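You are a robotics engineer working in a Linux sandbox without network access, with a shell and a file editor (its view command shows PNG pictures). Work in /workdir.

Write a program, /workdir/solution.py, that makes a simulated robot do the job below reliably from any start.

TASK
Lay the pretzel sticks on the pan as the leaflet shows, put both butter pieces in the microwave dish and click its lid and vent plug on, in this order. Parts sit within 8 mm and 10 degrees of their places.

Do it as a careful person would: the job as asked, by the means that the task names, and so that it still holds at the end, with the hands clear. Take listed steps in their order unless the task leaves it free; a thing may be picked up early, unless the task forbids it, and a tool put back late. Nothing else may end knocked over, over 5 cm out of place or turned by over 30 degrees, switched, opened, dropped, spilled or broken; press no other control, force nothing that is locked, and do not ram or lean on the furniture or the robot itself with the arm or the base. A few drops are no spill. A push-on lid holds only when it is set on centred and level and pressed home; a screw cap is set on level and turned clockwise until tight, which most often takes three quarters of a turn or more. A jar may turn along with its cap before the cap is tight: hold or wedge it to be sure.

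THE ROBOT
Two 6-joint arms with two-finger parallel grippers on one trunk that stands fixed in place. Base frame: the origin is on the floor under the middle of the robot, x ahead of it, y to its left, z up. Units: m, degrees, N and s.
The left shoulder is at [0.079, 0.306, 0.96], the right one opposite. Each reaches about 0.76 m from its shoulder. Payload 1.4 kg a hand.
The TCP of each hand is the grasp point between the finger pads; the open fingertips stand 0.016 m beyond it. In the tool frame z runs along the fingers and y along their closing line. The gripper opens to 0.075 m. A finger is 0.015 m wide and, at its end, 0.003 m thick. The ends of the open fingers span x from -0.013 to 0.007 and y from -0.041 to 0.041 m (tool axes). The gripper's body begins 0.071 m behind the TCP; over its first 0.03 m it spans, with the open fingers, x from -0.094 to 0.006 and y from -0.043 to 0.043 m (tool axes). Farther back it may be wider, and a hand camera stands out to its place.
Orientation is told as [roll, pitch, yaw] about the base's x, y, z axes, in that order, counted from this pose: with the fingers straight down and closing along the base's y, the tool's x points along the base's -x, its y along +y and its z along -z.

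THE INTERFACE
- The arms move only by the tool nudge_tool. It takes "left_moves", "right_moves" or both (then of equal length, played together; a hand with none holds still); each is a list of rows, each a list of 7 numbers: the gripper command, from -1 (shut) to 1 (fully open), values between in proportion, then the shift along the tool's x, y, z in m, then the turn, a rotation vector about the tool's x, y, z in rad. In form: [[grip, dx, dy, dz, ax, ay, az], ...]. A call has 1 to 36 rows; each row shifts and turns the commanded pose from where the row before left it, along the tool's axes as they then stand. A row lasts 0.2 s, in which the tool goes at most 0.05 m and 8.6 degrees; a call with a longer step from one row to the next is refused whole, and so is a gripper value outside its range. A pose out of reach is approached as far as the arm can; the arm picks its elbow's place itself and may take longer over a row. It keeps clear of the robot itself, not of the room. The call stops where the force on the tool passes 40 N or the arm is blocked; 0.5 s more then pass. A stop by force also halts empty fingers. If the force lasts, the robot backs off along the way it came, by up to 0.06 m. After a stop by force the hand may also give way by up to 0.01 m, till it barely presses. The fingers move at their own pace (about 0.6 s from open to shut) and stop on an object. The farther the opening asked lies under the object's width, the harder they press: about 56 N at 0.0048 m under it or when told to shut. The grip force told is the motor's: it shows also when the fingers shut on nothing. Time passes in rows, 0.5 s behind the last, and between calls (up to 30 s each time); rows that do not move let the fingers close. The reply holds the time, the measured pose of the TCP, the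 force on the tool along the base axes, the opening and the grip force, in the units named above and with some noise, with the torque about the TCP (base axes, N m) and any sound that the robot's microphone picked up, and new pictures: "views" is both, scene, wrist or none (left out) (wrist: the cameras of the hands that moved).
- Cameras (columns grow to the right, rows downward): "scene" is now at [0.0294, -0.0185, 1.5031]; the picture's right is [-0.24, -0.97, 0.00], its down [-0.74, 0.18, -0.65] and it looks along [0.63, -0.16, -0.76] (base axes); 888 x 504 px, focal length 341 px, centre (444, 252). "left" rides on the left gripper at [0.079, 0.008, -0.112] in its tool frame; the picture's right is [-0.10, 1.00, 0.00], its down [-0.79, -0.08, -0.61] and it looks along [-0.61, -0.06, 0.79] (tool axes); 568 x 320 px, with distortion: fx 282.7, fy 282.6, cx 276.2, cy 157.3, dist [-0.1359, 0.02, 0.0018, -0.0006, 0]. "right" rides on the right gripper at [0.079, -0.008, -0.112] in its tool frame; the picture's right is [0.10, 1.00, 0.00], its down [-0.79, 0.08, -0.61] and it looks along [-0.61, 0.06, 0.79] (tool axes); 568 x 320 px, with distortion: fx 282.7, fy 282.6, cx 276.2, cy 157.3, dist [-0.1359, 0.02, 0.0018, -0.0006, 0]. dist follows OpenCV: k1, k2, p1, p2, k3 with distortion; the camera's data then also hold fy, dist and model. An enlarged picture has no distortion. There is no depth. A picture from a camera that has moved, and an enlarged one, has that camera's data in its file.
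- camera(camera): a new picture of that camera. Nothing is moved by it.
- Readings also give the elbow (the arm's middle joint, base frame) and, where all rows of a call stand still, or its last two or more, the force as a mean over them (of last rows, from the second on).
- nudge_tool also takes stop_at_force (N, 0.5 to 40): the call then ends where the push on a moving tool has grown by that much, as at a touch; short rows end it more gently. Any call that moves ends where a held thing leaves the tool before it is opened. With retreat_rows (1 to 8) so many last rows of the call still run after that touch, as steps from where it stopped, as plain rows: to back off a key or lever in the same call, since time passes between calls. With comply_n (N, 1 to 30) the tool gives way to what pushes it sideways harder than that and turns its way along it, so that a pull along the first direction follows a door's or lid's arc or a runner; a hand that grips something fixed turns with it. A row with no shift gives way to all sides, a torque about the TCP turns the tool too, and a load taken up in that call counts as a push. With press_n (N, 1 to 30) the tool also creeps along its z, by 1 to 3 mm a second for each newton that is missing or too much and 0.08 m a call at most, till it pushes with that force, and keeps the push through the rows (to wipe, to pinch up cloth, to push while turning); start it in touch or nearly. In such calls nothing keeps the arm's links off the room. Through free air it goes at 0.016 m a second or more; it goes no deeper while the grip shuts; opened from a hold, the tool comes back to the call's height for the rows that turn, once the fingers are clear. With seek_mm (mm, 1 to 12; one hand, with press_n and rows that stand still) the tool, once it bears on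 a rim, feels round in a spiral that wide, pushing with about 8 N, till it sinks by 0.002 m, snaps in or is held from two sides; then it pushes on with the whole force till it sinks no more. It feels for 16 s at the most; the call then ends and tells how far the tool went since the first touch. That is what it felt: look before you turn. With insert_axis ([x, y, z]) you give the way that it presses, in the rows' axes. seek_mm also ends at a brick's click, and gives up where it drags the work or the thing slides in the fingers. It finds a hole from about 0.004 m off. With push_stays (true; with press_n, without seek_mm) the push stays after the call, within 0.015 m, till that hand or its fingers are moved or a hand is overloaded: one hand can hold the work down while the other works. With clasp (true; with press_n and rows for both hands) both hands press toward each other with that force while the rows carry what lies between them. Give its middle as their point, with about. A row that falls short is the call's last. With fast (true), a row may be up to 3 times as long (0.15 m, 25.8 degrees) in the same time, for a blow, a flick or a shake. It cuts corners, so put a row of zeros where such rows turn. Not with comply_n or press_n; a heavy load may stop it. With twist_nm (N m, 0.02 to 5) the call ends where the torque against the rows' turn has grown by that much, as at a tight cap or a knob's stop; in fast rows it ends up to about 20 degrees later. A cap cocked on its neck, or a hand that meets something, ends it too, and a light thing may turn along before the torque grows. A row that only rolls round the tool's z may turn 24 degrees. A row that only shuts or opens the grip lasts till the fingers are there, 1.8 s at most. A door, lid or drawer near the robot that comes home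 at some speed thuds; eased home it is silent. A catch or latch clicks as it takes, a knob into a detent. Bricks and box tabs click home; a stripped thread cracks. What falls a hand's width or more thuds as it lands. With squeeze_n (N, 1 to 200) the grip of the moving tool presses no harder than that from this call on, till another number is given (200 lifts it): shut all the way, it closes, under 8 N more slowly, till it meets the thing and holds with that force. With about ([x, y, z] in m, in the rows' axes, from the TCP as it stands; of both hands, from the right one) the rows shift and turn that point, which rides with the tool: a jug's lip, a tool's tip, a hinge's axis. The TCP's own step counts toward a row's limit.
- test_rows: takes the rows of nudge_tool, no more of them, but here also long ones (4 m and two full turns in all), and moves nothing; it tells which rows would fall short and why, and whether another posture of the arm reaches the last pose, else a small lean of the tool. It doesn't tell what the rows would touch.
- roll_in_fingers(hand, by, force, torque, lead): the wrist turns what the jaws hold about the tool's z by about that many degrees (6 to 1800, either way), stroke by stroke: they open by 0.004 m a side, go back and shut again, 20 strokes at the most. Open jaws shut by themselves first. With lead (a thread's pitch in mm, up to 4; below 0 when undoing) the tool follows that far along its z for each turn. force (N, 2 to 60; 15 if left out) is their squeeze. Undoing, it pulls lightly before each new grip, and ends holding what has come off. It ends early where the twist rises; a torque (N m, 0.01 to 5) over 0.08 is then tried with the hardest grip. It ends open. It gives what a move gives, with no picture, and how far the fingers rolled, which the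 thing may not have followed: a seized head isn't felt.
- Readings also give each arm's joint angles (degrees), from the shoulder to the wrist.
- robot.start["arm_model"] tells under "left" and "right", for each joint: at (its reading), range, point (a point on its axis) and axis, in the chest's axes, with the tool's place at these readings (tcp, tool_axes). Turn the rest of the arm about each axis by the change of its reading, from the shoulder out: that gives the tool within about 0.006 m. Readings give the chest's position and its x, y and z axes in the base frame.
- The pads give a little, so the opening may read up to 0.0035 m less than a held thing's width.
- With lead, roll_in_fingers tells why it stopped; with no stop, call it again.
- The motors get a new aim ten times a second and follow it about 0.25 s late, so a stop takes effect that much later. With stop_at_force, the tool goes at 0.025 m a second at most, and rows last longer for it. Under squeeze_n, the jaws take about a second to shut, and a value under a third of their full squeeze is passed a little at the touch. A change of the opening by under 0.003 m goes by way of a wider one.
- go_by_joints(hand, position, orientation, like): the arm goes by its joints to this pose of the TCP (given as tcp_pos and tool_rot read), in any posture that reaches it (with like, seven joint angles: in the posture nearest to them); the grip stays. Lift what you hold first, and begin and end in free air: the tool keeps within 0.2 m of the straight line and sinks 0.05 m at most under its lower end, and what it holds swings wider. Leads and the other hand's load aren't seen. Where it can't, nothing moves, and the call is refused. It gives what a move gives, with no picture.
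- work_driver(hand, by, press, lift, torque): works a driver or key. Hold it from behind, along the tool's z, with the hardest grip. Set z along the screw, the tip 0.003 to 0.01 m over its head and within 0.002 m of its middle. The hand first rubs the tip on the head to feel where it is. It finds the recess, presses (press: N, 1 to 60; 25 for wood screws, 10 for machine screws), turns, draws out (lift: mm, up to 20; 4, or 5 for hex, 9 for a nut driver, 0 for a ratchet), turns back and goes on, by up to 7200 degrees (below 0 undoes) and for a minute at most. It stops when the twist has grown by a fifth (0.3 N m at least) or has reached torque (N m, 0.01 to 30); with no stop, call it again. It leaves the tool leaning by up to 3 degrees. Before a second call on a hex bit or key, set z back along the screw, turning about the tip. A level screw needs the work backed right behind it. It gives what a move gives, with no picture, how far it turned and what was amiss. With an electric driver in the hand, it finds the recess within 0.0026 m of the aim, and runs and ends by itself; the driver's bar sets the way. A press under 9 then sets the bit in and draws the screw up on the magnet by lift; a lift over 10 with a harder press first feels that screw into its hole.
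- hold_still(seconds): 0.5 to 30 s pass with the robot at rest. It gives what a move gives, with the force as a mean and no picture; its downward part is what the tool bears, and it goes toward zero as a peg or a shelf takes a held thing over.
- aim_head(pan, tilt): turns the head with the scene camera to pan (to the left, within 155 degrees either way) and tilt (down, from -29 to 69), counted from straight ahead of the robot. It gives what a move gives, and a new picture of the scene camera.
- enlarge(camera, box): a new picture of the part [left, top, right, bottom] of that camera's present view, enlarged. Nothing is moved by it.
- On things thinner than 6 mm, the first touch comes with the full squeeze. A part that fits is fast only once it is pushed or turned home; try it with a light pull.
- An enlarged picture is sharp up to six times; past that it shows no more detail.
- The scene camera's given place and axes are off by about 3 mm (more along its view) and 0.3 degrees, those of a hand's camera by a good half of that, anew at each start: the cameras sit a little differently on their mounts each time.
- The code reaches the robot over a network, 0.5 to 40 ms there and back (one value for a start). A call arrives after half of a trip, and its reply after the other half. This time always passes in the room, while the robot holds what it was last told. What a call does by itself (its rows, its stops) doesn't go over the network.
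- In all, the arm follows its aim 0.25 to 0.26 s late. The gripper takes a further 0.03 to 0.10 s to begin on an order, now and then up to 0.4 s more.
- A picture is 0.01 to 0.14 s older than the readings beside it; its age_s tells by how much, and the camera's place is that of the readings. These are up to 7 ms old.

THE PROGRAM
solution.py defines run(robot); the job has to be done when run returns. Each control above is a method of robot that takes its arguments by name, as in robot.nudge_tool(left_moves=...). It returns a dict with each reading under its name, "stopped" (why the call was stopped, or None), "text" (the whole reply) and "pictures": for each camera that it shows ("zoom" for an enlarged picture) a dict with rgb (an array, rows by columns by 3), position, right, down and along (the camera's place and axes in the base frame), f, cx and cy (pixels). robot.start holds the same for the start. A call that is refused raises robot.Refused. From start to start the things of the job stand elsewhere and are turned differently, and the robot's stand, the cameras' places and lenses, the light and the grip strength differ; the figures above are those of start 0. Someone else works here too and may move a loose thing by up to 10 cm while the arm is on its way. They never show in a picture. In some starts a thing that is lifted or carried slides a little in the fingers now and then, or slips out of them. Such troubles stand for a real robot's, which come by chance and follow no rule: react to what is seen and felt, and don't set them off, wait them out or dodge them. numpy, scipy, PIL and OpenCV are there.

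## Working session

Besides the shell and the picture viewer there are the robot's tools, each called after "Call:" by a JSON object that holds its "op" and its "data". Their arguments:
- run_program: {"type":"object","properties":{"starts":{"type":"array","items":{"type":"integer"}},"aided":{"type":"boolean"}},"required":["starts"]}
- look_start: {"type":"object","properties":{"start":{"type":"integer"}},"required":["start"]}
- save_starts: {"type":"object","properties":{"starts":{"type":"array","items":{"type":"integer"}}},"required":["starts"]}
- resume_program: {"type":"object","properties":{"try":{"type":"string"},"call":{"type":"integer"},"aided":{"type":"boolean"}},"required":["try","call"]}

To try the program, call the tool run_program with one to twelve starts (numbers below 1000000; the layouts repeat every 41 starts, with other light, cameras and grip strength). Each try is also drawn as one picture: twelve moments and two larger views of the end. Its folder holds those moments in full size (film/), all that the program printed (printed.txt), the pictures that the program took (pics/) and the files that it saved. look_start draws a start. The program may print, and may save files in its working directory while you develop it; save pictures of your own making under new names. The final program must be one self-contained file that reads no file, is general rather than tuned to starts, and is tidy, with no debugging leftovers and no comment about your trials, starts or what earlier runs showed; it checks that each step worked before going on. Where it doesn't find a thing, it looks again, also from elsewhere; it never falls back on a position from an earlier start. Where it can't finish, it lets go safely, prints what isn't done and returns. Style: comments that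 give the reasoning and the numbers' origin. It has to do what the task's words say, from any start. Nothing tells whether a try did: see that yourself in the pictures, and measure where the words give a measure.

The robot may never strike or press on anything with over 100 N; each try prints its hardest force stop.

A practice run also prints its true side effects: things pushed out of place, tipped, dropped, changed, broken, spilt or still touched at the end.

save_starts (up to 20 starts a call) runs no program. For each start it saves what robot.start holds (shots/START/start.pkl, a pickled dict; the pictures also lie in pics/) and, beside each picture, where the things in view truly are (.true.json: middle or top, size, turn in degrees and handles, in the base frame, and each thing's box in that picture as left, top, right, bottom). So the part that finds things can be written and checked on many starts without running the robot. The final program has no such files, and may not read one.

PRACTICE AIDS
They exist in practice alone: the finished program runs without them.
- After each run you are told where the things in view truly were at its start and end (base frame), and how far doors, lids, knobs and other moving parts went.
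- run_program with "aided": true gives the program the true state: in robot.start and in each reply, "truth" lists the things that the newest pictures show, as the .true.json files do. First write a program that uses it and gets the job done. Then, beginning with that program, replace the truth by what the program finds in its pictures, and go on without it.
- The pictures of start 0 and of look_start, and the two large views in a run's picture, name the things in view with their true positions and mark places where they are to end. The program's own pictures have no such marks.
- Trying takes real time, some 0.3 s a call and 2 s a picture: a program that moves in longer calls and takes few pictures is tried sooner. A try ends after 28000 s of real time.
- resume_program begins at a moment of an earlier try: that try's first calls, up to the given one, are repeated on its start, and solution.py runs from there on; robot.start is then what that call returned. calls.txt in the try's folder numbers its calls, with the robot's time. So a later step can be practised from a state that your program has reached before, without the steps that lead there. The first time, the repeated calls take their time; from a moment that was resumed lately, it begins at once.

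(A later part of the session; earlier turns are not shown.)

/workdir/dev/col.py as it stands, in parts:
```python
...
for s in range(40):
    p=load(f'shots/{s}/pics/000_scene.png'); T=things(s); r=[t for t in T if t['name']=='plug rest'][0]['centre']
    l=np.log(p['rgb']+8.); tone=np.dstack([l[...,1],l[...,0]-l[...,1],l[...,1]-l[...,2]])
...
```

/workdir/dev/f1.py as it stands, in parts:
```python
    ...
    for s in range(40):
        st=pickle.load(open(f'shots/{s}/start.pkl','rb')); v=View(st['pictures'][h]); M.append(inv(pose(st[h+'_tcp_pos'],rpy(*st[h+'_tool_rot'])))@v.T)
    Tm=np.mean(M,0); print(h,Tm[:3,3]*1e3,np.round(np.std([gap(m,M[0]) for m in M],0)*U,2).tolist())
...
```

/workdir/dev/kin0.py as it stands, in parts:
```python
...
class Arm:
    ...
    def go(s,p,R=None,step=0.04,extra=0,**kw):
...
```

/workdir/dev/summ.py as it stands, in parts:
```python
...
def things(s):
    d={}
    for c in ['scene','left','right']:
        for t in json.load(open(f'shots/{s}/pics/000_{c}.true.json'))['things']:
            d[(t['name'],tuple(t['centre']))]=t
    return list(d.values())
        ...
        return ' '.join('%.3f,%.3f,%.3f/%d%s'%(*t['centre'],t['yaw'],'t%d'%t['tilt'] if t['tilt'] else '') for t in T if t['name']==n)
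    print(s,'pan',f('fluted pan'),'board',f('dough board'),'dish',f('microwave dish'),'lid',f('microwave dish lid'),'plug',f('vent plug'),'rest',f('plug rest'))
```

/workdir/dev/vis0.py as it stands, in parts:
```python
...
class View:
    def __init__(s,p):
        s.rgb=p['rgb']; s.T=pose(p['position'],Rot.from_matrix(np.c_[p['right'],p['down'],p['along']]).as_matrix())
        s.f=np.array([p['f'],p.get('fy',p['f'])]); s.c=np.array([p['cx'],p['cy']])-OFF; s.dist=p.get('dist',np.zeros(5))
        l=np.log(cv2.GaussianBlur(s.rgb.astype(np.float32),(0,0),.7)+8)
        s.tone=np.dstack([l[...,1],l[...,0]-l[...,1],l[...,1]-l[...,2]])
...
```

View /workdir/pics/a.png

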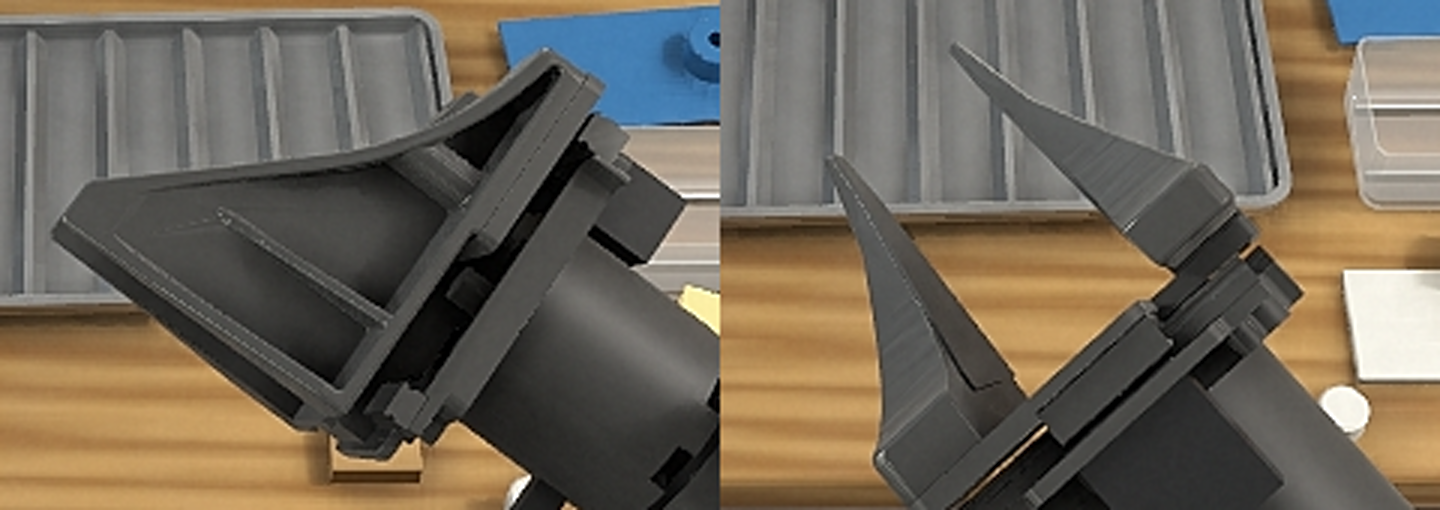

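```bash
cd /workdir; cat > src/10_geometry.py <<'E'
"""Lay the pretzel sticks on the pan, put the butter in the dish, click on its lid and vent plug.

The job runs as a loop: survey the table with the head camera, take the first step that is not
done, do it, survey again.  A slip, a drop or a thing moved by someone else thus needs no special
plan: the next survey shows it.

The arms' readings are off by millimetres and degrees, so the true pose of each hand is estimated.
Edge models of the things are fitted to every picture, and one Kalman filter holds the things'
poses together with the errors of both arms and all cameras.

Units are m, rad and N; a pose is a 4x4 matrix; a twist is (shift, rotation vector) about the
origin of the pose that it changes.
"""
import itertools
import math

import cv2
import numpy as np
from scipy.spatial.transform import Rotation

MM = 0.001
DEG = math.pi / 180
UP = np.array([0.0, 0.0, 1.0])
inv = np.linalg.inv
norm = np.linalg.norm


class Setback(Exception):
    """A step didn't go as planned; the table has to be looked at again."""


# ---------------------------------------------------------------------------------------------
# Poses
# ---------------------------------------------------------------------------------------------

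def turn(rotation_vector):
    return cv2.Rodrigues(np.array(rotation_vector, float))[0]


def frame(position=(0, 0, 0), rotation=np.eye(3)):
    pose = np.eye(4)
    pose[:3, :3], pose[:3, 3] = rotation, position
    return pose


def flat(x, y, z, yaw=0.0):
    return frame((x, y, z), turn((0, 0, yaw)))


def yaw_of(pose):
    return math.atan2(pose[1, 0], pose[0, 0])


def apply(pose, points):
    return np.asarray(points) @ pose[:3, :3].T + pose[:3, 3]


def raised(pose, height):
    return frame(pose[:3, 3] + height * UP, pose[:3, :3])


def twisted(pose, twist):
    return frame(pose[:3, 3] + twist[:3], turn(twist[3:]) @ pose[:3, :3])


def twist_to(goal, pose):
    rotation = Rotation.from_matrix(goal[:3, :3] @ pose[:3, :3].T)
    return np.r_[goal[:3, 3] - pose[:3, 3], rotation.as_rotvec()]


def lever(offset):
    """Matrix that tells a twist about one point as a twist about the point `offset` away."""
    x, y, z = offset
    matrix = np.eye(6)
    matrix[:3, 3:] = [[0, z, -y], [-z, 0, x], [y, -x, 0]]
    return matrix


def axes_of(pose):
    """Matrix that turns a twist from the pose's own axes into the base's."""
    return np.kron(np.eye(2), pose[:3, :3])


def spread(mm, degrees):
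    """Standard deviations of a twist, from three (or one) lengths and three (or one) angles."""
    return np.r_[np.broadcast_to(mm, 3) * MM, np.broadcast_to(degrees, 3) * DEG]


def unit(vectors):
    return vectors / (norm(vectors, axis=-1, keepdims=True) + 1e-12)


class Box:
    """A box with edges rounded by `radius`: the one solid used for clearance and occlusion."""

    def __init__(self, pose, half, radius=0.0):
        self.pose, self.half, self.radius = pose, np.array(half, float), radius

    @staticmethod
    def between(low, high):
        return Box(frame(np.add(low, high) / 2), np.abs(np.subtract(high, low)) / 2)

    def at(self, pose):
        return Box(pose @ self.pose, self.half, self.radius)

    def local(self, points):
        return (points - self.pose[:3, 3]) @ self.pose[:3, :3]

    def distance(self, points):
        beyond = np.abs(self.local(points)) - self.half
        return norm(np.maximum(beyond, 0), axis=-1) + np.minimum(beyond.max(-1), 0) - self.radius

    def hides(self, points, eye):
        start = self.local(eye)
        ray = self.local(points) - start + 1e-12
        half = self.half + self.radius
        a, b = (-half - start) / ray, (half - start) / ray
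        enter, leave = np.minimum(a, b).max(1), np.maximum(a, b).min(1)
        return (enter < leave) & (enter < 1) & (leave > 0)

    def grid(self, step):
        """Points throughout the box (without its rounding), at most `step` apart."""
        ticks = [np.linspace(-h, h, 1 + math.ceil(2 * h / step)) for h in self.half]
        return apply(self.pose, np.stack(np.meshgrid(*ticks), -1).reshape(-1, 3))
E
cat > src/20_shapes.py <<'E'
# ---------------------------------------------------------------------------------------------
# The things.  Their sizes are measured on the parts, in enlarged pictures.
# ---------------------------------------------------------------------------------------------

TABLE = 0.725                       # height of the table top
STICK_RADIUS = 0.0115               # a stick's axis lies this far above what it rests on
FLUTE_PITCH = 0.041
PAN_FLOOR = 0.003
BUTTER_HALF = 0.016                 # half the side of the square cross-section
DISH_FLOOR, DISH_RIM = 0.002, 0.046
DIVIDER = 0.030                     # from the dish's middle, along its x axis
LID_TOP, LID_PLATE = 0.010, 0.003   # the plate's top face over the lid's foot; its thickness
KNOB_RADIUS, KNOB_TOP = 0.016, 0.015
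HEAD_RADIUS, HEAD_HALF = 0.011, 0.0065
STEM_RADIUS, STEM_LENGTH = 0.005, 0.010

# How an edge shows: where the thing's own colour ends, as any step, as a step down or up in
# brightness going outward, or as a thin bright line.
OUTLINE, CREASE, BRIGHT, DARK, LINE = range(5)


def edge_rows(points, along, outward, look):
    """Edge points as rows: place (3), direction (3), outward direction (3), look."""
    columns = [np.broadcast_to(part, np.shape(points)) for part in (points, along, outward)]
    return np.hstack(columns + [np.full((len(points), 1), look)])


def straight(a, b, outward, look, step=0.004):
    a, b = np.array(a, float), np.array(b, float)
    count = max(2, int(norm(b - a) / step))
    return edge_rows(a + np.outer((np.arange(count) + 0.5) / count, b - a), unit(b - a), outward, look)


def rectangle(half_x, half_y, z, corner, look, step=0.005):
    """A level rectangle without its corners, which are rounded."""
    x, y = half_x - corner, half_y - corner
    return np.vstack([side for s in (-1, 1) for side in (
        straight((-x, s * half_y, z), (x, s * half_y, z), (0, s, 0), look, step),
        straight((s * half_x, -y, z), (s * half_x, y, z), (s, 0, 0), look, step * 0.6))])


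def circle(radius, z, look, count=40):
    angles = np.arange(count) * 2 * math.pi / count
    outward = np.c_[np.cos(angles), np.sin(angles), np.zeros(count)]
    return edge_rows(radius * outward + z * UP, np.cross(UP, outward), outward, look)


def box_edges(box, eye, step=0.004, creases=True):
    """An edge is outline if one of its two faces is turned to the eye, a crease if both are."""
    eye, axes, rows = box.local(eye), np.eye(3), []
    for i, j, k in ((0, 1, 2), (1, 2, 0), (2, 0, 1)):
        for a, b in itertools.product((-1, 1), repeat=2):
            facing = int(a * eye[i] > box.half[i]) + int(b * eye[j] > box.half[j])
            if facing == 1 or (facing == 2 and creases):
                outward = a * axes[i] + b * axes[j]
                middle, reach = box.pose[:3, 3] + outward * box.half, 0.92 * axes[k] * box.half
                rows.append(straight(middle - reach, middle + reach, outward,
                                     OUTLINE if facing == 1 else CREASE, step))
    return np.vstack(rows)


def cylinder_edges(radius, low, high, chamfer, eye):
    """Outline of a chamfered cylinder about z: in each direction across the view, its farthest point."""
    view = unit(eye - (low + high) / 2 * UP)
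    across = unit(np.cross(view, UP + 1e-6))
    angles = (np.arange(48) + 0.5) * math.pi / 24
    outward = np.outer(np.cos(angles), across) + np.outer(np.sin(angles), np.cross(view, across))
    outward += view * radius / norm(eye)            # the rays that graze it fan out from the eye
    end = np.abs(outward[:, 2]) > norm(outward[:, :2], axis=1)
    z = np.where(outward[:, 2] > 0, high - chamfer * ~end, low + chamfer * ~end)
    points = unit(outward * (1, 1, 0)) * (radius - chamfer * end)[:, None] + np.outer(z, UP)
    sides = [straight(s * radius * across + (low + chamfer) * UP, s * radius * across + (high - chamfer) * UP,
                      s * across, OUTLINE, 0.0018) for s in (-1, 1)]
    return np.vstack([edge_rows(points, np.cross(view, outward), outward, OUTLINE)] + sides)


def walls(half_x, half_y, thickness, height):
    return [wall for s in (-1, 1) for wall in (
        Box.between((-half_x, s * half_y, 0), (half_x, s * (half_y - thickness), height)),
        Box.between((s * half_x, -half_y, 0), (s * (half_x - thickness), half_y, height)))]


class Thing:
    """A thing with its estimated pose; x runs along its long side.

    colour: (log R/G, log G/B) with the pan's grey as zero; tint: how far that varies over it.
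    roughness: how far the fitted pose may be off because the edge model is not exact, in
    mm across the view, mm along the view and degrees.
    """
    name, colour, tint, solids = "", (0.0, 0.0), 0.06, ()
    roughness = (0.15, 0.3, 0.12)
    opaque = True
    weight = 0.0

    def __init__(self, pose):
        self.pose = pose            # in the base frame, or in the tool frame while held
        self.holder = None

    @property
    def place(self):
        return self.pose if self.holder is None else self.holder.pose @ self.pose

    @property
    def centre(self):
        return self.place[:3, 3]

    def boxes(self):
        place = self.place
        return [solid.at(place) for solid in self.solids]

    def edges(self, eye):
        return box_edges(self.solids[0], eye)


class Pan(Thing):
    name, tint = "pan", 0.09
    ridges = (np.arange(6) - 2.5) * FLUTE_PITCH
    solids = ([Box.between((-0.15, -0.088, 0), (0.15, 0.088, PAN_FLOOR))] + walls(0.1525, 0.091, 0.006, 0.018)
              + [Box.between((x - 0.003, -0.085, 0), (x + 0.003, 0.085, 0.013)) for x in ridges])
    lines = np.vstack([rectangle(0.1542, 0.0928, 0.0174, 0.02, OUTLINE, 0.006)] + [
        straight((x + s * 0.0022, -0.07, 0.0132), (x + s * 0.0022, 0.07, 0.0132), (s, 0, 0), BRIGHT, 0.012)
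        for x in ridges for s in (-1, 1)])

    def edges(self, eye):
        return self.lines

    def flute(self, number):
        """Pose of a stick that lies in flute 0 to 6."""
        return self.place @ flat((number - 3) * FLUTE_PITCH, 0, PAN_FLOOR + STICK_RADIUS, math.pi / 2)


class Dish(Thing):
    name, colour, tint, opaque = "dish", (0.07, 0.09), 0.09, False
    roughness = (0.25, 0.6, 0.25)
    solids = [Box.between((-0.103, -0.036, 0), (0.103, 0.036, DISH_FLOOR))] + walls(0.103, 0.036, 0.002, DISH_RIM)
    divider = np.vstack([straight((DIVIDER + s * 0.002, -0.016, 0.009), (DIVIDER + s * 0.002, 0.016, 0.009),
                                  (s, 0, 0), BRIGHT, 0.003) for s in (-1, 1)])
    rim = rectangle(0.1023, 0.0353, DISH_RIM - 0.0004, 0.008, LINE, 0.004)

    def edges(self, eye):
        foot = rectangle(0.1025, 0.0355, 0.001, 0.008, OUTLINE)
        foot = foot[((eye - foot[:, :3]) * foot[:, 6:9]).sum(1) > 0]
        return np.vstack([self.rim, foot])


class DoughBoard(Thing):
    name, colour, tint = "dough board", (0.11, 0.17), 0.13
    roughness = (0.6, 1.5, 0.4)
    solids = [Box.between((-0.1675, -0.09, 0), (0.1675, 0.09, 0.014))]

    def edges(self, eye):
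        return rectangle(0.167, 0.0895, 0.0135, 0.008, BRIGHT, 0.007)


class ButterBoard(Thing):
    name, colour = "butter board", (0.02, 0.03)
    roughness = (0.4, 1.0, 0.4)
    solids = [Box.between((-0.1175, -0.029, 0), (0.1175, 0.029, 0.006))]

    def edges(self, eye):
        return box_edges(self.solids[0], eye, 0.005, creases=False)


class PlugRest(Thing):
    name = "plug rest"
    solids = [Box.between((-0.02, -0.02, 0), (0.02, 0.02, 0.013))]


class Stick(Thing):
    """A rope of dough: round, but lumpy by about a millimetre."""
    roughness = (0.7, 6.0, 2.0)
    solids = [Box(frame(), (0.060, 0, 0), 0.0125)]
    width, squeeze, weight = 0.024, 14, 0.5

    def edges(self, eye):
        half, radius = self.solids[0].half[0], self.solids[0].radius
        across = unit(np.cross(eye, (1, 0, 0)))
        angles, rows = np.linspace(-1.3, 1.3, 11), []
        for s in (-1, 1):
            end = np.array([s * half, 0, 0])
            rows.append(straight(s * radius * across - end, s * radius * across + end, s * across, OUTLINE))
            view = unit(eye - end)
            outward = np.outer(np.cos(angles), s * np.cross(across, view)) + np.outer(np.sin(angles), across)
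            rows.append(edge_rows(end + radius * outward, np.cross(view, outward), outward, OUTLINE))
        return np.vstack(rows)


class SaltedStick(Stick):
    name, colour, tint = "salted stick", (0.09, 0.19), 0.06


class RyeStick(Stick):
    name, colour, tint = "rye stick", (0.19, 0.29), 0.06


class Butter(Thing):
    colour, tint = (0.09, 0.38), 0.08
    roughness = (0.25, 1.0, 0.5)
    width, squeeze = 2 * BUTTER_HALF, 20


class WholeButter(Butter):
    name, weight = "whole butter stick", 1.1
    solids = [Box(frame(), (0.06, BUTTER_HALF, BUTTER_HALF))]
    bay = -0.035                    # middle of the long bay, along the dish


class HalfButter(Butter):
    name, weight = "half butter stick", 0.55
    solids = [Box(frame(), (0.03, BUTTER_HALF, BUTTER_HALF))]
    bay = 0.0655


class Lid(Thing):
    """The origin is the middle of the plate's top face, under the knob."""
    name, colour, tint = "lid", (-0.6, -0.36), 0.25
    plate = Box.between((-0.106, -0.039, -LID_PLATE), (0.106, 0.039, 0))
    solids = [Box.between((-0.106, -0.039, -LID_TOP), (0.106, 0.039, 0)),
              Box.between((-0.014, -0.014, 0), (0.014, 0.014, KNOB_TOP))]
    width, squeeze, weight = 2 * KNOB_RADIUS, 40, 0.5

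    def edges(self, eye):
        return np.vstack([box_edges(self.plate, eye, creases=False), circle(0.0055, KNOB_TOP, DARK, 24)])


class Plug(Thing):
    """The origin is the middle of the head; the stem points along -z."""
    name, colour, tint = "vent plug", (0.02, 0.05), 0.07
    roughness = (0.15, 1.5, 2.0)
    head = Box(frame(), (0.005, 0.005, 0.0005), 0.006)
    solids = [head, Box(frame((0, 0, -HEAD_HALF - STEM_LENGTH / 2)), (0, 0, 0), STEM_RADIUS)]
    width, squeeze = 2 * HEAD_RADIUS, 30

    def edges(self, eye):
        head = cylinder_edges(HEAD_RADIUS, -HEAD_HALF, HEAD_HALF, 0.0012, eye)
        stem = cylinder_edges(STEM_RADIUS, -HEAD_HALF - STEM_LENGTH, -HEAD_HALF, 0.0012, eye)

        def covered(rows, radius, low, high):
            ray = unit(rows[:, :3] - eye)
            points = rows[:, None, :3] + np.linspace(-0.03, 0.03, 61)[None, :, None] * ray[:, None]
            return ((norm(points[..., :2], axis=2) < radius + 0.0005)
                    & (points[..., 2] > low - 0.0005) & (points[..., 2] < high + 0.0005)).any(1)

        return np.vstack([head[~covered(head, STEM_RADIUS, -HEAD_HALF - STEM_LENGTH, -HEAD_HALF)],
                          stem[~covered(stem, HEAD_RADIUS, -HEAD_HALF, HEAD_HALF)]])


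# A finger is a wedge.  From the tip back, in the tool frame: z, x of its slanted edge, thickness.
# Its straight edge, on the camera's side, runs at FINGER_BACK.
FINGER = np.array([(16, -7, 4.0), (10, -11.5, 5.2), (2, -17.5, 6.5), (-8, -24, 8.4), (-18, -30, 11.8),
                   (-30, -37, 17.0), (-45, -55, 22.5), (-60, -88, 25.0)]) * MM
FINGER_BACK = 0.005
TIP = FINGER[0, 0]


class Fingers(Thing):
    """The fingers as their own camera sees them; that tells how the camera sits on its mount."""
    roughness = (0.15, 0.5, 1.0)

    def edges(self, eye):
        rows = []
        for s in (-1, 1):
            face = s * self.holder.gap / 2
            inner = [(FINGER_BACK - MM, face, TIP)] + [(x, face, z) for z, x, _ in FINGER[:5]]
            outer = [(FINGER_BACK, face + s * thickness, z) for z, _, thickness in FINGER[:5]]
            for line, outward in ((inner, (-1, -s, 1)), (outer, (0, s, 0))):
                rows += [straight(a, b, outward, DARK, 0.0015) for a, b in zip(line, line[1:])]
        return np.vstack(rows)


def furniture(front, left):
    """The fixed obstacles, placed from the table's front left corner; each is 1 cm oversize."""
    spans = [((0.295, -0.335, 1.02), (0.9, -2.0, 1.12)),        # the shelf that overhangs the table
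             ((0.040, -0.975, TABLE), (0.31, -1.6, 0.785)),     # the rack to the right, with its slats
             ((0.205, -0.980, TABLE), (0.29, -1.6, 0.860)),     # its gabled boards: shoulders
             ((0.205, -1.020, TABLE), (0.29, -1.6, 0.950))]     # and peaks
    return [Box.between(low, high).at(flat(front, left, 0)) for low, high in spans]
E
cat > src/30_estimate.py <<'E'
# ---------------------------------------------------------------------------------------------
# Pictures, edge fitting and the filter
# ---------------------------------------------------------------------------------------------

def tones(rgb):
    """(log G, log R/G, log G/B).  Shade changes only the first, a colour cast shifts the others."""
    logs = np.log(np.asarray(rgb, np.float32) + 8)      # the 8 keeps grain in dark pixels small
    return np.stack([logs[..., 1], logs[..., 0] - logs[..., 1], logs[..., 1] - logs[..., 2]], -1)


def likeness(chroma, colour, tint):
    return np.exp(-0.5 * (((chroma - np.float32(colour)) / np.float32(tint)) ** 2).sum(-1))


def given_pose(picture):
    axes = np.c_[picture["right"], picture["down"], picture["along"]]
    return frame(picture["position"], Rotation.from_matrix(axes).as_matrix())


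class View:
    """A picture and the camera (the head or an arm, unmoved since) that took it."""

    def __init__(self, picture, camera):
        self.camera, self.given = camera, given_pose(picture)
        self.rgb = cv2.GaussianBlur(np.asarray(picture["rgb"], np.float32), (0, 0), 0.7)
        self.focal = np.array([picture["f"], picture.get("fy", picture["f"])])
        self.middle = np.array([picture["cx"], picture["cy"]]) - 0.5    # arrays count pixel centres
        self.distortion = picture.get("dist", np.zeros(5))
        self.refresh()
        self.free = np.ones(self.rgb.shape[:2], np.float32)
        for corners in camera.blinds():
            hull = cv2.convexHull(self.project(corners).round().astype(np.int32))
            cv2.fillConvexPoly(self.free, hull, 0)
        margin = 1 + 2 * int(self.focal[0] * 0.012)                     # 1.5 mm at the fingertips
        self.free = cv2.erode(self.free, np.ones((margin, margin)))

    def refresh(self):
        self.pose = self.camera.eye(self.given)
        self.eye = self.pose[:3, 3]

    def project(self, points):
        local = (np.asarray(points) - self.eye) @ self.pose[:3, :3]
        x, y = np.moveaxis(np.clip(local[..., :2] / np.maximum(local[..., 2:], MM), -2, 2), -1, 0)
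        k1, k2, p1, p2, k3 = self.distortion
        r2 = x * x + y * y
        gain = 1 + r2 * (k1 + r2 * (k2 + r2 * k3))
        return np.stack([x * gain + 2 * p1 * x * y + p2 * (r2 + 2 * x * x),
                         y * gain + 2 * p2 * x * y + p1 * (r2 + 2 * y * y)], -1) * self.focal + self.middle

    @staticmethod
    def sample(image, pixels):
        """Values at a two-dimensional array of pixels; NaN outside the picture."""
        pixels = pixels.astype(np.float32)
        return cv2.remap(image, pixels[..., 0], pixels[..., 1], cv2.INTER_LINEAR,
                         borderMode=cv2.BORDER_CONSTANT, borderValue=(math.nan,) * 3)

    def slide(self, point, height):
        """The point at that height which shows in the same pixel."""
        return self.eye + (point - self.eye) * (height - self.eye[2]) / (point[2] - self.eye[2])


def match_edges(view, thing, looks, pixels, normals, window):
    """Search across each model edge for the real one: (offset in pixels, weight, was it in view)."""
    reach = math.ceil(2.5 * window) + 4
    offsets = np.arange(-reach, reach + 0.1, 0.5)
    line = pixels[:, None] + offsets[None, :, None] * normals[:, None]
    along = (normals[:, ::-1] * (1, -1))[:, None]
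    profile = sum(view.sample(view.rgb, line + k * along) for k in (-1.5, 0, 1.5)) / 3
    free = np.isfinite(profile[..., 0])
    if not isinstance(thing, Fingers):
        free &= view.sample(view.free, line) > 0.5
    profile = np.nan_to_num(profile)

    def at(values, shift):
        return values[:, 6 + shift:values.shape[1] - 6 + shift]

    # Steps count relative to the local brightness.  Shadows make steps in brightness alone, so
    # steps in colour count double.
    level = (profile[..., 1] * free).sum(1, keepdims=True) / (free.sum(1, keepdims=True) + 1) + 15
    step = (at(profile, -2) - at(profile, 2)) / level[..., None]
    drop = step.mean(2)
    change = np.sqrt(drop ** 2 + 4 * ((step - drop[..., None]) ** 2).sum(2))
    grey = profile.mean(2)
    ridge = (2 * at(grey, 0) - at(grey, -4) - at(grey, 4)) / level
    looks = looks[:, None]
    strength = np.maximum(np.select([looks == BRIGHT, looks == DARK, looks == LINE], [drop, -drop, ridge], change), 0)
    own = likeness(tones(profile)[..., 1:] - view.camera.cast, thing.colour, thing.tint)
    trust = np.where(looks == OUTLINE, np.sqrt(at(own, -5)) * (1 - 0.7 * at(own, 5)), 1)
    trust = trust * at(free, -5) * at(free, 5) * strength ** 2 / (strength ** 2 + np.where(looks == OUTLINE, 0.08, 0.04) ** 2)

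    before, here, after = strength[:, :-2], strength[:, 1:-1], strength[:, 2:]
    peak = (here >= before) & (here > after)
    exact = offsets[7:-7] + np.clip(0.25 * (before - after) / np.minimum(before - 2 * here + after, -1e-9), -0.5, 0.5)
    score = peak * trust[:, 1:-1] * np.exp(-0.5 * (exact / window) ** 2)
    best = np.arange(len(pixels)), score.argmax(1)
    centre = len(offsets) // 2
    return exact[best], score[best], free[:, centre - 5] & free[:, centre + 5]


class Fit:
    """A thing's edge model fitted to a view, starting at `start` with the covariance `prior`.

    twist: from the start to the fitted pose; information: what the edges alone tell of it;
    seen: how many edge points were in view; quality: their mean weight, 0 to 1.
    """

    def __init__(self, view, thing, start, prior, screens=()):
        values, vectors = np.linalg.eigh(prior)
        root = vectors * np.sqrt(np.maximum(values, 0))
        self.twist, self.information, self.pull = np.zeros(6), np.zeros((6, 6)), np.zeros(6)
        self.pose, self.seen, self.quality, self.surprise = start, 0, 0.0, 0.0
        scale = view.focal[0] / norm(start[:3, 3] - view.eye)
        finest = max(1.0, 1.6 * thing.roughness[0] * MM * scale)
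        window, rounds_left = None, 3
        while rounds_left:
            edges = thing.edges(apply(inv(self.pose), view.eye))
            points = apply(self.pose, edges[:, :3])
            shown = np.ones(len(edges), bool)
            for screen in screens:
                shown &= ~screen.hides(points, view.eye)
            if shown.sum() < 8:
                self.seen, self.quality = 0, 0.0
                return
            edges, points, rotation = edges[shown], points[shown], self.pose[:3, :3]
            pixels = view.project(points)
            flow = np.stack([view.project(points + 1e-5 * axis) - pixels for axis in np.eye(3)], 2) / 1e-5
            along, outward = (np.einsum("nij,nj->ni", flow, edges[:, k:k + 3] @ rotation.T) for k in (3, 6))
            normals = unit(along)[:, ::-1] * (1, -1)
            normals *= np.where((normals * outward).sum(1) < 0, -1, 1)[:, None]
            push = np.einsum("ni,nij->nj", normals, flow)
            slope = np.hstack([push, np.cross(points - self.pose[:3, 3], push)])
            # The search begins as wide as the pose is uncertain and narrows round by round.
            if window is None:
                window = np.clip(1.3 * np.median(norm(slope @ root, axis=1)), 2 * finest, 22)
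            offset, weight, in_view = match_edges(view, thing, edges[:, 9], pixels, normals, window)
            self.seen = int(in_view.sum())
            self.quality = weight[in_view].sum() / max(self.seen, 1)
            if window > 4 * finest and isinstance(thing, Pan):
                weight = weight * (edges[:, 9] == OUTLINE)      # one ridge looks like the next
            weighted = slope * (weight / window ** 2)[:, None]
            self.information = slope.T @ weighted
            self.pull = weighted.T @ (offset + slope @ self.twist)
            whitened = np.linalg.solve(root.T @ self.information @ root + np.eye(6), root.T @ self.pull)
            self.twist, self.surprise = root @ whitened, norm(whitened)
            self.pose = twisted(start, self.twist)
            rounds_left -= window <= finest
            window = max(finest, 0.7 * window)


class World:
    """The things on the table, and a Kalman filter over their poses and the robot's errors."""

    def __init__(self):
        self.things, self.fixed, self.corner = [], [], None
        self.slots, self.covariance = {}, np.zeros((0, 0))

    def forget(self, owner):
        if owner in self.slots:
            gone = self.slots.pop(owner)
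            self.covariance = np.delete(np.delete(self.covariance, gone, 0), gone, 1)
            self.slots = {key: slot - len(gone) * (slot[0] > gone[0]) for key, slot in self.slots.items()}

    def enter(self, owner, deviations):
        """Start estimating the owner's errors afresh."""
        self.forget(owner)
        slot = self.slots[owner] = len(self.covariance) + np.arange(len(deviations))
        self.covariance = np.pad(self.covariance, (0, len(deviations)))
        self.covariance[slot, slot] = np.square(deviations)

    def loosen(self, thing, deviations):
        """Allow for the thing having shifted by so much."""
        slot = self.slots[thing]
        self.covariance[slot, slot] += np.square(deviations)

    def fade(self, slot, keep, deviations):
        """Let errors that hold only near one posture decay towards their general spread."""
        self.covariance[slot] *= keep
        self.covariance[:, slot] *= keep
        self.covariance[slot, slot] += (1 - keep ** 2) * np.square(deviations)

    def all(self, kind):
        return [thing for thing in self.things if isinstance(thing, kind)]

    def one(self, kind):
        if not self.all(kind):
            raise Setback(f"the {kind.name} is not to be seen")
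        return self.all(kind)[0]

    def screens(self, thing):
        """What may hide parts of the thing."""
        return [box for other in self.things if other is not thing and other.opaque
                and isinstance(other, (Stick, Butter, Lid, Plug)) and norm(other.centre - thing.centre) < 0.3
                for box in other.boxes()]

    def observe(self, view, thing, least_quality=0.3, least_seen=20):
        """Fit the thing in the view and, if it is there, learn from it.  Tells whether it is."""
        view.refresh()
        place = thing.place
        # How each estimated error shifts the thing relative to the camera.
        effect = np.zeros((6, len(self.covariance)))
        effect[:, self.slots[thing]] = np.eye(6) if thing.holder is None else axes_of(thing.holder.pose)
        if thing.holder is not None:
            effect[:, self.slots[thing.holder]] += thing.holder.effect_on_tool(place[:3, 3])
        effect[:, self.slots[view.camera]] -= view.camera.effect_on_view(view, place[:3, 3])
        across, deep, angle = np.hypot(thing.roughness, view.camera.roughness)
        ray = unit(place[:3, 3] - view.eye)
        noise = np.diag(spread(across, (angle, angle, angle / 3)) ** 2)
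        noise[:3, :3] += np.outer(ray, ray) * (deep * MM) ** 2
        shared = self.covariance @ effect.T
        prior = effect @ shared + noise
        fit = Fit(view, thing, place, prior, self.screens(thing))
        if fit.seen < least_seen or fit.quality < least_quality or fit.surprise > 7:
            return False
        gain = shared @ inv(np.eye(6) + fit.information @ prior)
        self.covariance -= gain @ fit.information @ shared.T
        self.covariance = (self.covariance + self.covariance.T) / 2
        change = gain @ fit.pull
        for owner, slot in self.slots.items():
            if isinstance(owner, Thing):
                owner.pose = twisted(owner.pose, change[slot])
            else:
                owner.correct(change[slot])
        view.refresh()
        return True


class Head:
    """The scene camera.  From 0.9 m away it only guides the hands' cameras, hence its roughness."""
    roughness = (1.2, 12.0, 1.5)

    def __init__(self, robot, world):
        self.robot, self.error, self.cast = robot, np.zeros(6), np.zeros(2)
        world.enter(self, spread((3.5, 3, 5), 0.3))     # the stated error of its mount

    def correct(self, change):
        self.error += change

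    def eye(self, given):
        return twisted(given, self.error)

    def effect_on_view(self, view, point):
        return lever(point - view.eye)

    def blinds(self):
        return []

    def aim(self, pan, tilt):
        self.wide = View(self.robot.aim_head(pan=pan, tilt=tilt)["pictures"]["scene"], self)

    def zoom(self, points):
        """An enlarged view that holds these points."""
        self.wide.refresh()
        pixels = np.clip(self.wide.project(points), 0, np.array(self.wide.rgb.shape[1::-1]) - 1)
        box = [int(value) for value in (*pixels.min(0), *pixels.max(0) + 1)]
        return View(self.robot.enlarge(camera="scene", box=box)["pictures"]["zoom"], self)
E
cat > src/40_arm.py <<'E'
# ---------------------------------------------------------------------------------------------
# The arms
# ---------------------------------------------------------------------------------------------

FINGERS_DOWN = np.diag([-1.0, 1.0, -1.0])
FULL_GAP = 0.075

# robot.start["arm_model"], turned to the posture SQUARE (upper arm upright, forearm level,
# fingers down) and told from the first joint's axis at shoulder height.
SQUARE = np.array([0, 0, 90, 90, 90, 0]) * DEG
PIVOTS = np.array([(0, 0, 0), (0.02, 0, 0), (0.02, 0, 0.264), (0.265, 0, 0.324), (0.265, 0, 0.25), (0.265, 0, 0.25)])
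SQUARE_TOOL = frame((0.221, 0, 0.0837), FINGERS_DOWN)
WRIST = apply(inv(SQUARE_TOOL), PIVOTS[4])              # where the last two axes meet, tool frame
UPPER_ARM, FOREARM, WRIST_DROP = norm(np.diff(PIVOTS[1:5], axis=0), axis=1)
ELBOW_STRAIGHT = math.atan2(0.06, 0.245)                # the forearm is cranked
JOINT_RANGE = np.array([(-148, 173), (-88, 118), (2, 175), (-88, 88), (2, 178), (-118, 118)]) * DEG

STIFFNESS = np.array([80, 80, 80, 10, 10, 10])          # N m per rad that a joint trails its command
FRICTION_LAG = np.array([0.18, 0.72, 0.3, 0.2, 0.22, 0.27]) * DEG   # how far it trails in free air

# The errors of an arm that are estimated, and their spread before anything is seen: 2 to 6
# degrees in all, mostly in the wrist.
OFFSET, PLAY, SAG, LOCAL, BASE, MOUNT = (slice(6 * k, 6 * k + 6) for k in range(6))
LOCAL_SPREAD = np.array([0.08, 0.1, 0.1, 0.15, 0.15, 0.15]) * DEG
ARM_SPREAD = np.r_[np.array([0.5, 1.0, 1.2, 2.5, 2.0, 2.0]) * DEG,      # the joints' zeros
                   np.array([0.05, 0.03, 0.03, 0.05, 0.06, 0.06]) * DEG,    # play, taken up by moving
                   np.array([0, 0.3, 0.3, 0.15, 0.1, 0]) * DEG,         # give under the hand's weight
                   LOCAL_SPREAD,                                        # the rest, valid near one posture
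                   spread(4, 0.7),                                      # the arm's seat on the trunk
                   spread(1.8, 0.18)]                                   # the camera's seat on the hand
USUAL_PLAY = np.array([-0.13, -0.02, 0, -0.03, -0.07, 0]) * DEG


def tool_pose(position, pitch=0.0, yaw=0.0, roll=0.0):
    """A pose of the tool; with pitch above zero the fingers point away from the camera's side."""
    return frame(position, turn((0, 0, yaw)) @ turn((0, -pitch, 0)) @ turn((roll, 0, 0)) @ FINGERS_DOWN)


def tool_angles(pose):
    """(pitch, yaw, roll) as tool_pose takes them."""
    m = pose[:3, :3] @ FINGERS_DOWN
    return np.array([math.asin(np.clip(m[2, 0], -1, 1)), math.atan2(m[1, 0], m[0, 0]), math.atan2(m[2, 1], m[2, 2])])


def between(start, goal, shares):
    """Poses on the way.  Blending the angles keeps the yaw from swinging through the wrist's stop."""
    a, b = tool_angles(start), tool_angles(goal)
    return [tool_pose(start[:3, 3] + s * (goal[:3, 3] - start[:3, 3]), *(a + s * (b - a))) for s in shares]


class Arm:
    """One arm with its camera.  `pose` is the tool's estimated true pose; all goals are true poses."""
    roughness = (0.15, 0.15, 0.05)

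    def __init__(self, robot, world, name):
        self.robot, self.world, self.name = robot, world, name
        side = self.side = 1 if name == "left" else -1
        self.seat = frame((0.06, 0.3 * side, robot.start["chest position"][2]))
        self.axes = np.array([(0, 0, -side), (0, 1, 0), (0, 1, 0), (0, 1, 0), (side, 0, 0), (0, 0, side)], float)
        self.errors, self.cast = np.zeros(len(ARM_SPREAD)), np.zeros(2)
        self.errors[PLAY] = USUAL_PLAY
        world.enter(self, ARM_SPREAD)
        self.play = np.zeros(6)                 # -1 to 1: which way each joint has last moved
        self.lag = np.array([-FRICTION_LAG, FRICTION_LAG])      # going down, going up; adapts
        self.joints, self.held, self.opening = None, None, FULL_GAP
        self.read(robot.start)
        self.command = self.reading
        self.mount = inv(self.reading) @ given_pose(robot.start["pictures"][name])
        # Beside the table's front, where the arm hides nothing of it from the head.
        self.park = tool_pose((0.2, 0.5 * side, 0.98), 10 * DEG, 25 * DEG * side)

    # Kinematics

    def chain(self, joints, seat):
        """Points on the joints' axes, the axes, and the tool's pose."""
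        pose, points, axes = seat, [], []
        for pivot, axis, angle in zip(PIVOTS, self.axes, joints - SQUARE):
            points.append(apply(pose, pivot))
            axes.append(pose[:3, :3] @ axis)
            rotation = turn(axis * angle)
            pose = pose @ frame(pivot - rotation @ pivot, rotation)
        return np.array(points), np.array(axes), pose @ SQUARE_TOOL

    @staticmethod
    def jacobian(points, axes, tool):
        return np.vstack([np.cross(axes, tool[:3, 3] - points).T, axes.T])

    def posture(self, pose):
        """The true joint angles for a pose, elbow up, or None if it is out of reach."""
        local = self.unseat @ pose
        x, y, z = apply(local, WRIST)
        azimuth = math.atan2(y, x)
        m = turn((0, 0, -azimuth)) @ local[:3, :3] @ FINGERS_DOWN
        nod, swing, spin = math.atan2(m[0, 2], m[2, 2]), math.asin(-m[1, 2]), math.atan2(m[1, 0], m[1, 1])
        out = math.hypot(x, y) + WRIST_DROP * math.sin(nod) - PIVOTS[1, 0]
        high = z + WRIST_DROP * math.cos(nod)
        cosine = (out ** 2 + high ** 2 - UPPER_ARM ** 2 - FOREARM ** 2) / (2 * UPPER_ARM * FOREARM)
        if abs(cosine) > math.cos(5 * DEG):
            return None
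        bend = math.acos(cosine)
        shoulder = math.atan2(out, high) - math.atan2(FOREARM * math.sin(bend), UPPER_ARM + FOREARM * cosine)
        elbow = bend + ELBOW_STRAIGHT
        return np.array([-self.side * azimuth, shoulder, elbow, nod - shoulder - elbow + math.pi,
                         math.pi / 2 + self.side * swing, self.side * spin])

    def solve(self, pose, margin=1.5 * DEG):
        """The joint readings at which the tool truly has this pose, or None."""
        posture = self.posture(pose)
        if posture is None:
            return None
        joints = posture - self.bias
        inside = np.all((joints > JOINT_RANGE[:, 0] + margin) & (joints < JOINT_RANGE[:, 1] - margin))
        return joints if inside else None

    # The estimate of the true pose

    def read(self, reply):
        """Take in a reply.  Joint angles come in steps of 0.1 degree; the finer TCP refines them."""
        roll, pitch, yaw = np.array(reply[self.name + "_tool_rot"]) * DEG
        self.reading = tool_pose(reply[self.name + "_tcp_pos"], -pitch, yaw, roll)
        self.gap = reply[self.name + "_finger_gap"]
        self.force = np.array(reply[self.name + "_contact_force"])
        joints = np.delete(reply[self.name + "_joint angles"], 2) * DEG     # the third is a dummy
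        points, axes, tool = self.chain(joints, self.seat)
        deviations = spread(0.15, 0.06)
        slope = self.jacobian(points, axes, tool) / deviations[:, None]
        joints += np.linalg.solve(slope.T @ slope + np.eye(6) / (0.04 * DEG) ** 2,
                                  slope.T @ (twist_to(self.reading, tool) / deviations))
        if self.joints is not None:
            keep = math.exp(-norm(joints - self.joints) / (25 * DEG))
            self.errors[LOCAL] *= keep
            self.world.fade(self.world.slots[self][LOCAL], keep, LOCAL_SPREAD)
        self.joints = joints
        self.correct(0)

    def correct(self, change):
        errors = self.errors = self.errors + change
        seat = twisted(self.seat, errors[BASE])
        points, axes, tool = self.chain(self.joints + errors[OFFSET], seat)
        # The hand's weight bends the long links in step with its lever, and tips the light wrist
        # joints to one end of their play.
        arms = np.cross(axes, apply(tool, (-0.035, 0, -0.135)) - points) @ -UP
        self.load = np.r_[arms[:3] / 0.5, np.tanh(arms[3:] / 0.004)]
        self.bias = errors[OFFSET] + errors[PLAY] * self.play + errors[SAG] * self.load + errors[LOCAL]
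        points, axes, self.pose = self.chain(self.joints + self.bias, seat)
        self.slope, self.unseat = self.jacobian(points, axes, self.pose), inv(seat)

    def effect_on_tool(self, point):
        """How the errors move a point that rides with the tool."""
        slope = lever(point - self.pose[:3, 3]) @ self.slope
        return np.hstack([slope, slope * self.play, slope * self.load, slope,
                          lever(point - self.seat[:3, 3]), np.zeros((6, 6))])

    def effect_on_view(self, view, point):
        effect = self.effect_on_tool(point)
        effect[:, MOUNT] = lever(point - view.eye) @ axes_of(self.pose)
        return effect

    # The camera

    def eye(self, given):
        return self.pose @ twisted(self.mount, self.errors[MOUNT])

    def blinds(self):
        """Corners of the convex pieces of the gripper that stand in the camera's view."""
        pieces = [[(x, y, -0.056) for x in (-0.09, -0.03, 0.012) for y in (-0.06, 0, 0.06)]]
        for s, k in itertools.product((-1, 1), range(len(FINGER) - 1)):
            pieces.append([(x, s * (self.gap / 2 + y), z) for z, slant, thickness in FINGER[k:k + 2]
                           for x in (slant, FINGER_BACK) for y in (0, thickness)])
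        pieces.append([(0.012, y, z) for y in (-0.07, 0, 0.07) for z in (-0.06, -0.1)])
        return [apply(self.pose, piece) for piece in pieces]

    def look(self):
        return View(self.robot.camera(camera=self.name)["pictures"][self.name], self)

    def look_closely(self, wide, point, half_width):
        """An enlarged view round a point, `half_width` pixels of the wide view to each side."""
        size = np.array(wide.rgb.shape[1::-1])
        half = size * half_width / size[0]
        middle = np.clip(wide.project(point), half, size - half)
        box = [int(value) for value in (*middle - half, *middle + half)]
        return View(self.robot.enlarge(camera=self.name, box=box)["pictures"]["zoom"], self)

    # Moving

    def send(self, commands, **options):
        """Play commanded poses (as the motors read them), one a row.  Returns the reply's text."""
        grip, rows, last, text = 2 * self.opening / FULL_GAP - 1, [], self.command, ""
        for command in commands:
            twist = twist_to(inv(last) @ command, np.eye(4))
            parts = max(1, math.ceil(max(norm(twist[:3]) / 0.049, norm(twist[3:]) / (8.5 * DEG))))
            for part in range(parts):
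                shift = turn(-twist[3:] * part / parts) @ twist[:3] / parts
                rows.append([float(value) for value in (grip, *shift, *twist[3:] / parts)])
            last = command
        for first in range(0, len(rows), 36):
            reply = self.robot.nudge_tool(**{self.name + "_moves": rows[first:first + 36]}, **options)
            self.read(reply)
            text += reply["text"]
            if reply["stopped"] or "out of reach" in reply["text"]:
                self.command = self.reading         # the robot has reset its command, too
                raise Setback(f"the {self.name} arm {reply['stopped'] or 'fell short'}")
        self.command = last
        return text

    def follow(self, poses, push=0.0, still=0.06 * DEG, **options):
        """Go through true poses, a row each, bearing down with a force that grows to `push`.

        Friction makes each joint trail its command by a nearly constant angle, so the command
        leads by that much in the way that the joint is going.  The lead is learnt as we go.
        """
        commands, last, before = [], self.joints, self.joints
        lift = self.slope[2] / STIFFNESS            # the lead that makes the tool pull up with 1 N
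        weight = self.held.weight if self.held else 0
        way, run = np.zeros(6), np.zeros(6)
        for number, pose in enumerate(poses, 1):
            joints = self.solve(pose)
            if joints is None:
                raise Setback(f"the {self.name} arm can't reach that far")
            step = joints - last
            run = np.where(step * run < -1e-9, step, run + step)    # travel since the last reversal
            way = np.where(np.abs(run) > still, np.sign(run), 0)
            lead = np.where(way > 0, self.lag[1], np.where(way < 0, self.lag[0], self.lag.mean(0)))
            aim = joints + lead + lift * (weight - push * number / len(poses))
            commands.append(self.chain(aim, self.seat)[2])
            last = joints
        text = self.send(commands + commands[-1:], **options)
        short = last - self.joints
        if not push:
            for row, sign in enumerate((-1, 1)):
                learnt = self.lag[row] + 0.5 * short * (way == sign)
                self.lag[row] = np.clip(learnt, sign * FRICTION_LAG - 0.7 * DEG, sign * FRICTION_LAG + 0.7 * DEG)
        moved = np.where(np.abs(run) > 0.6 * DEG, run, self.joints - before)
        self.play = np.clip(self.play + moved / (0.15 * DEG), -1, 1)
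        self.correct(0)
        return text

    def route(self, start, goal, step):
        """A straight way, at most `step` a row (or as much at 0.3 m of lever), easing in and out."""
        length = max(norm(goal[:3, 3] - start[:3, 3]), 0.3 * norm(tool_angles(goal) - tool_angles(start)))
        shares = np.linspace(0, 1, 1 + max(1, math.ceil(1.35 * length / step)))[1:]
        return between(start, goal, 0.3 * shares + 0.7 * shares ** 2 * (3 - 2 * shares))

    def move(self, goal, step=0.012):
        return self.follow(self.route(self.pose, goal, step))

    def miss(self, goal):
        """How far the tool is off: sideways, or half as much as in height, or 1 mm a degree."""
        off = twist_to(goal, self.pose)
        return max(norm(off[:2]), abs(off[2]) / 1.5, norm(off[3:]) / DEG * MM)

    def settle(self, goal, tolerance, tries=6):
        """The joints stick and slip in steps worth about 1 mm, so aim again until it is near enough."""
        for _ in range(tries):
            if self.miss(goal) < tolerance:
                break
            self.move(goal, 0.006)
        return self.miss(goal) < tolerance

    def grip(self, opening, **options):
        self.opening = opening
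        self.send([self.command] * 2, **options)
E
```

```text
(no output)
```

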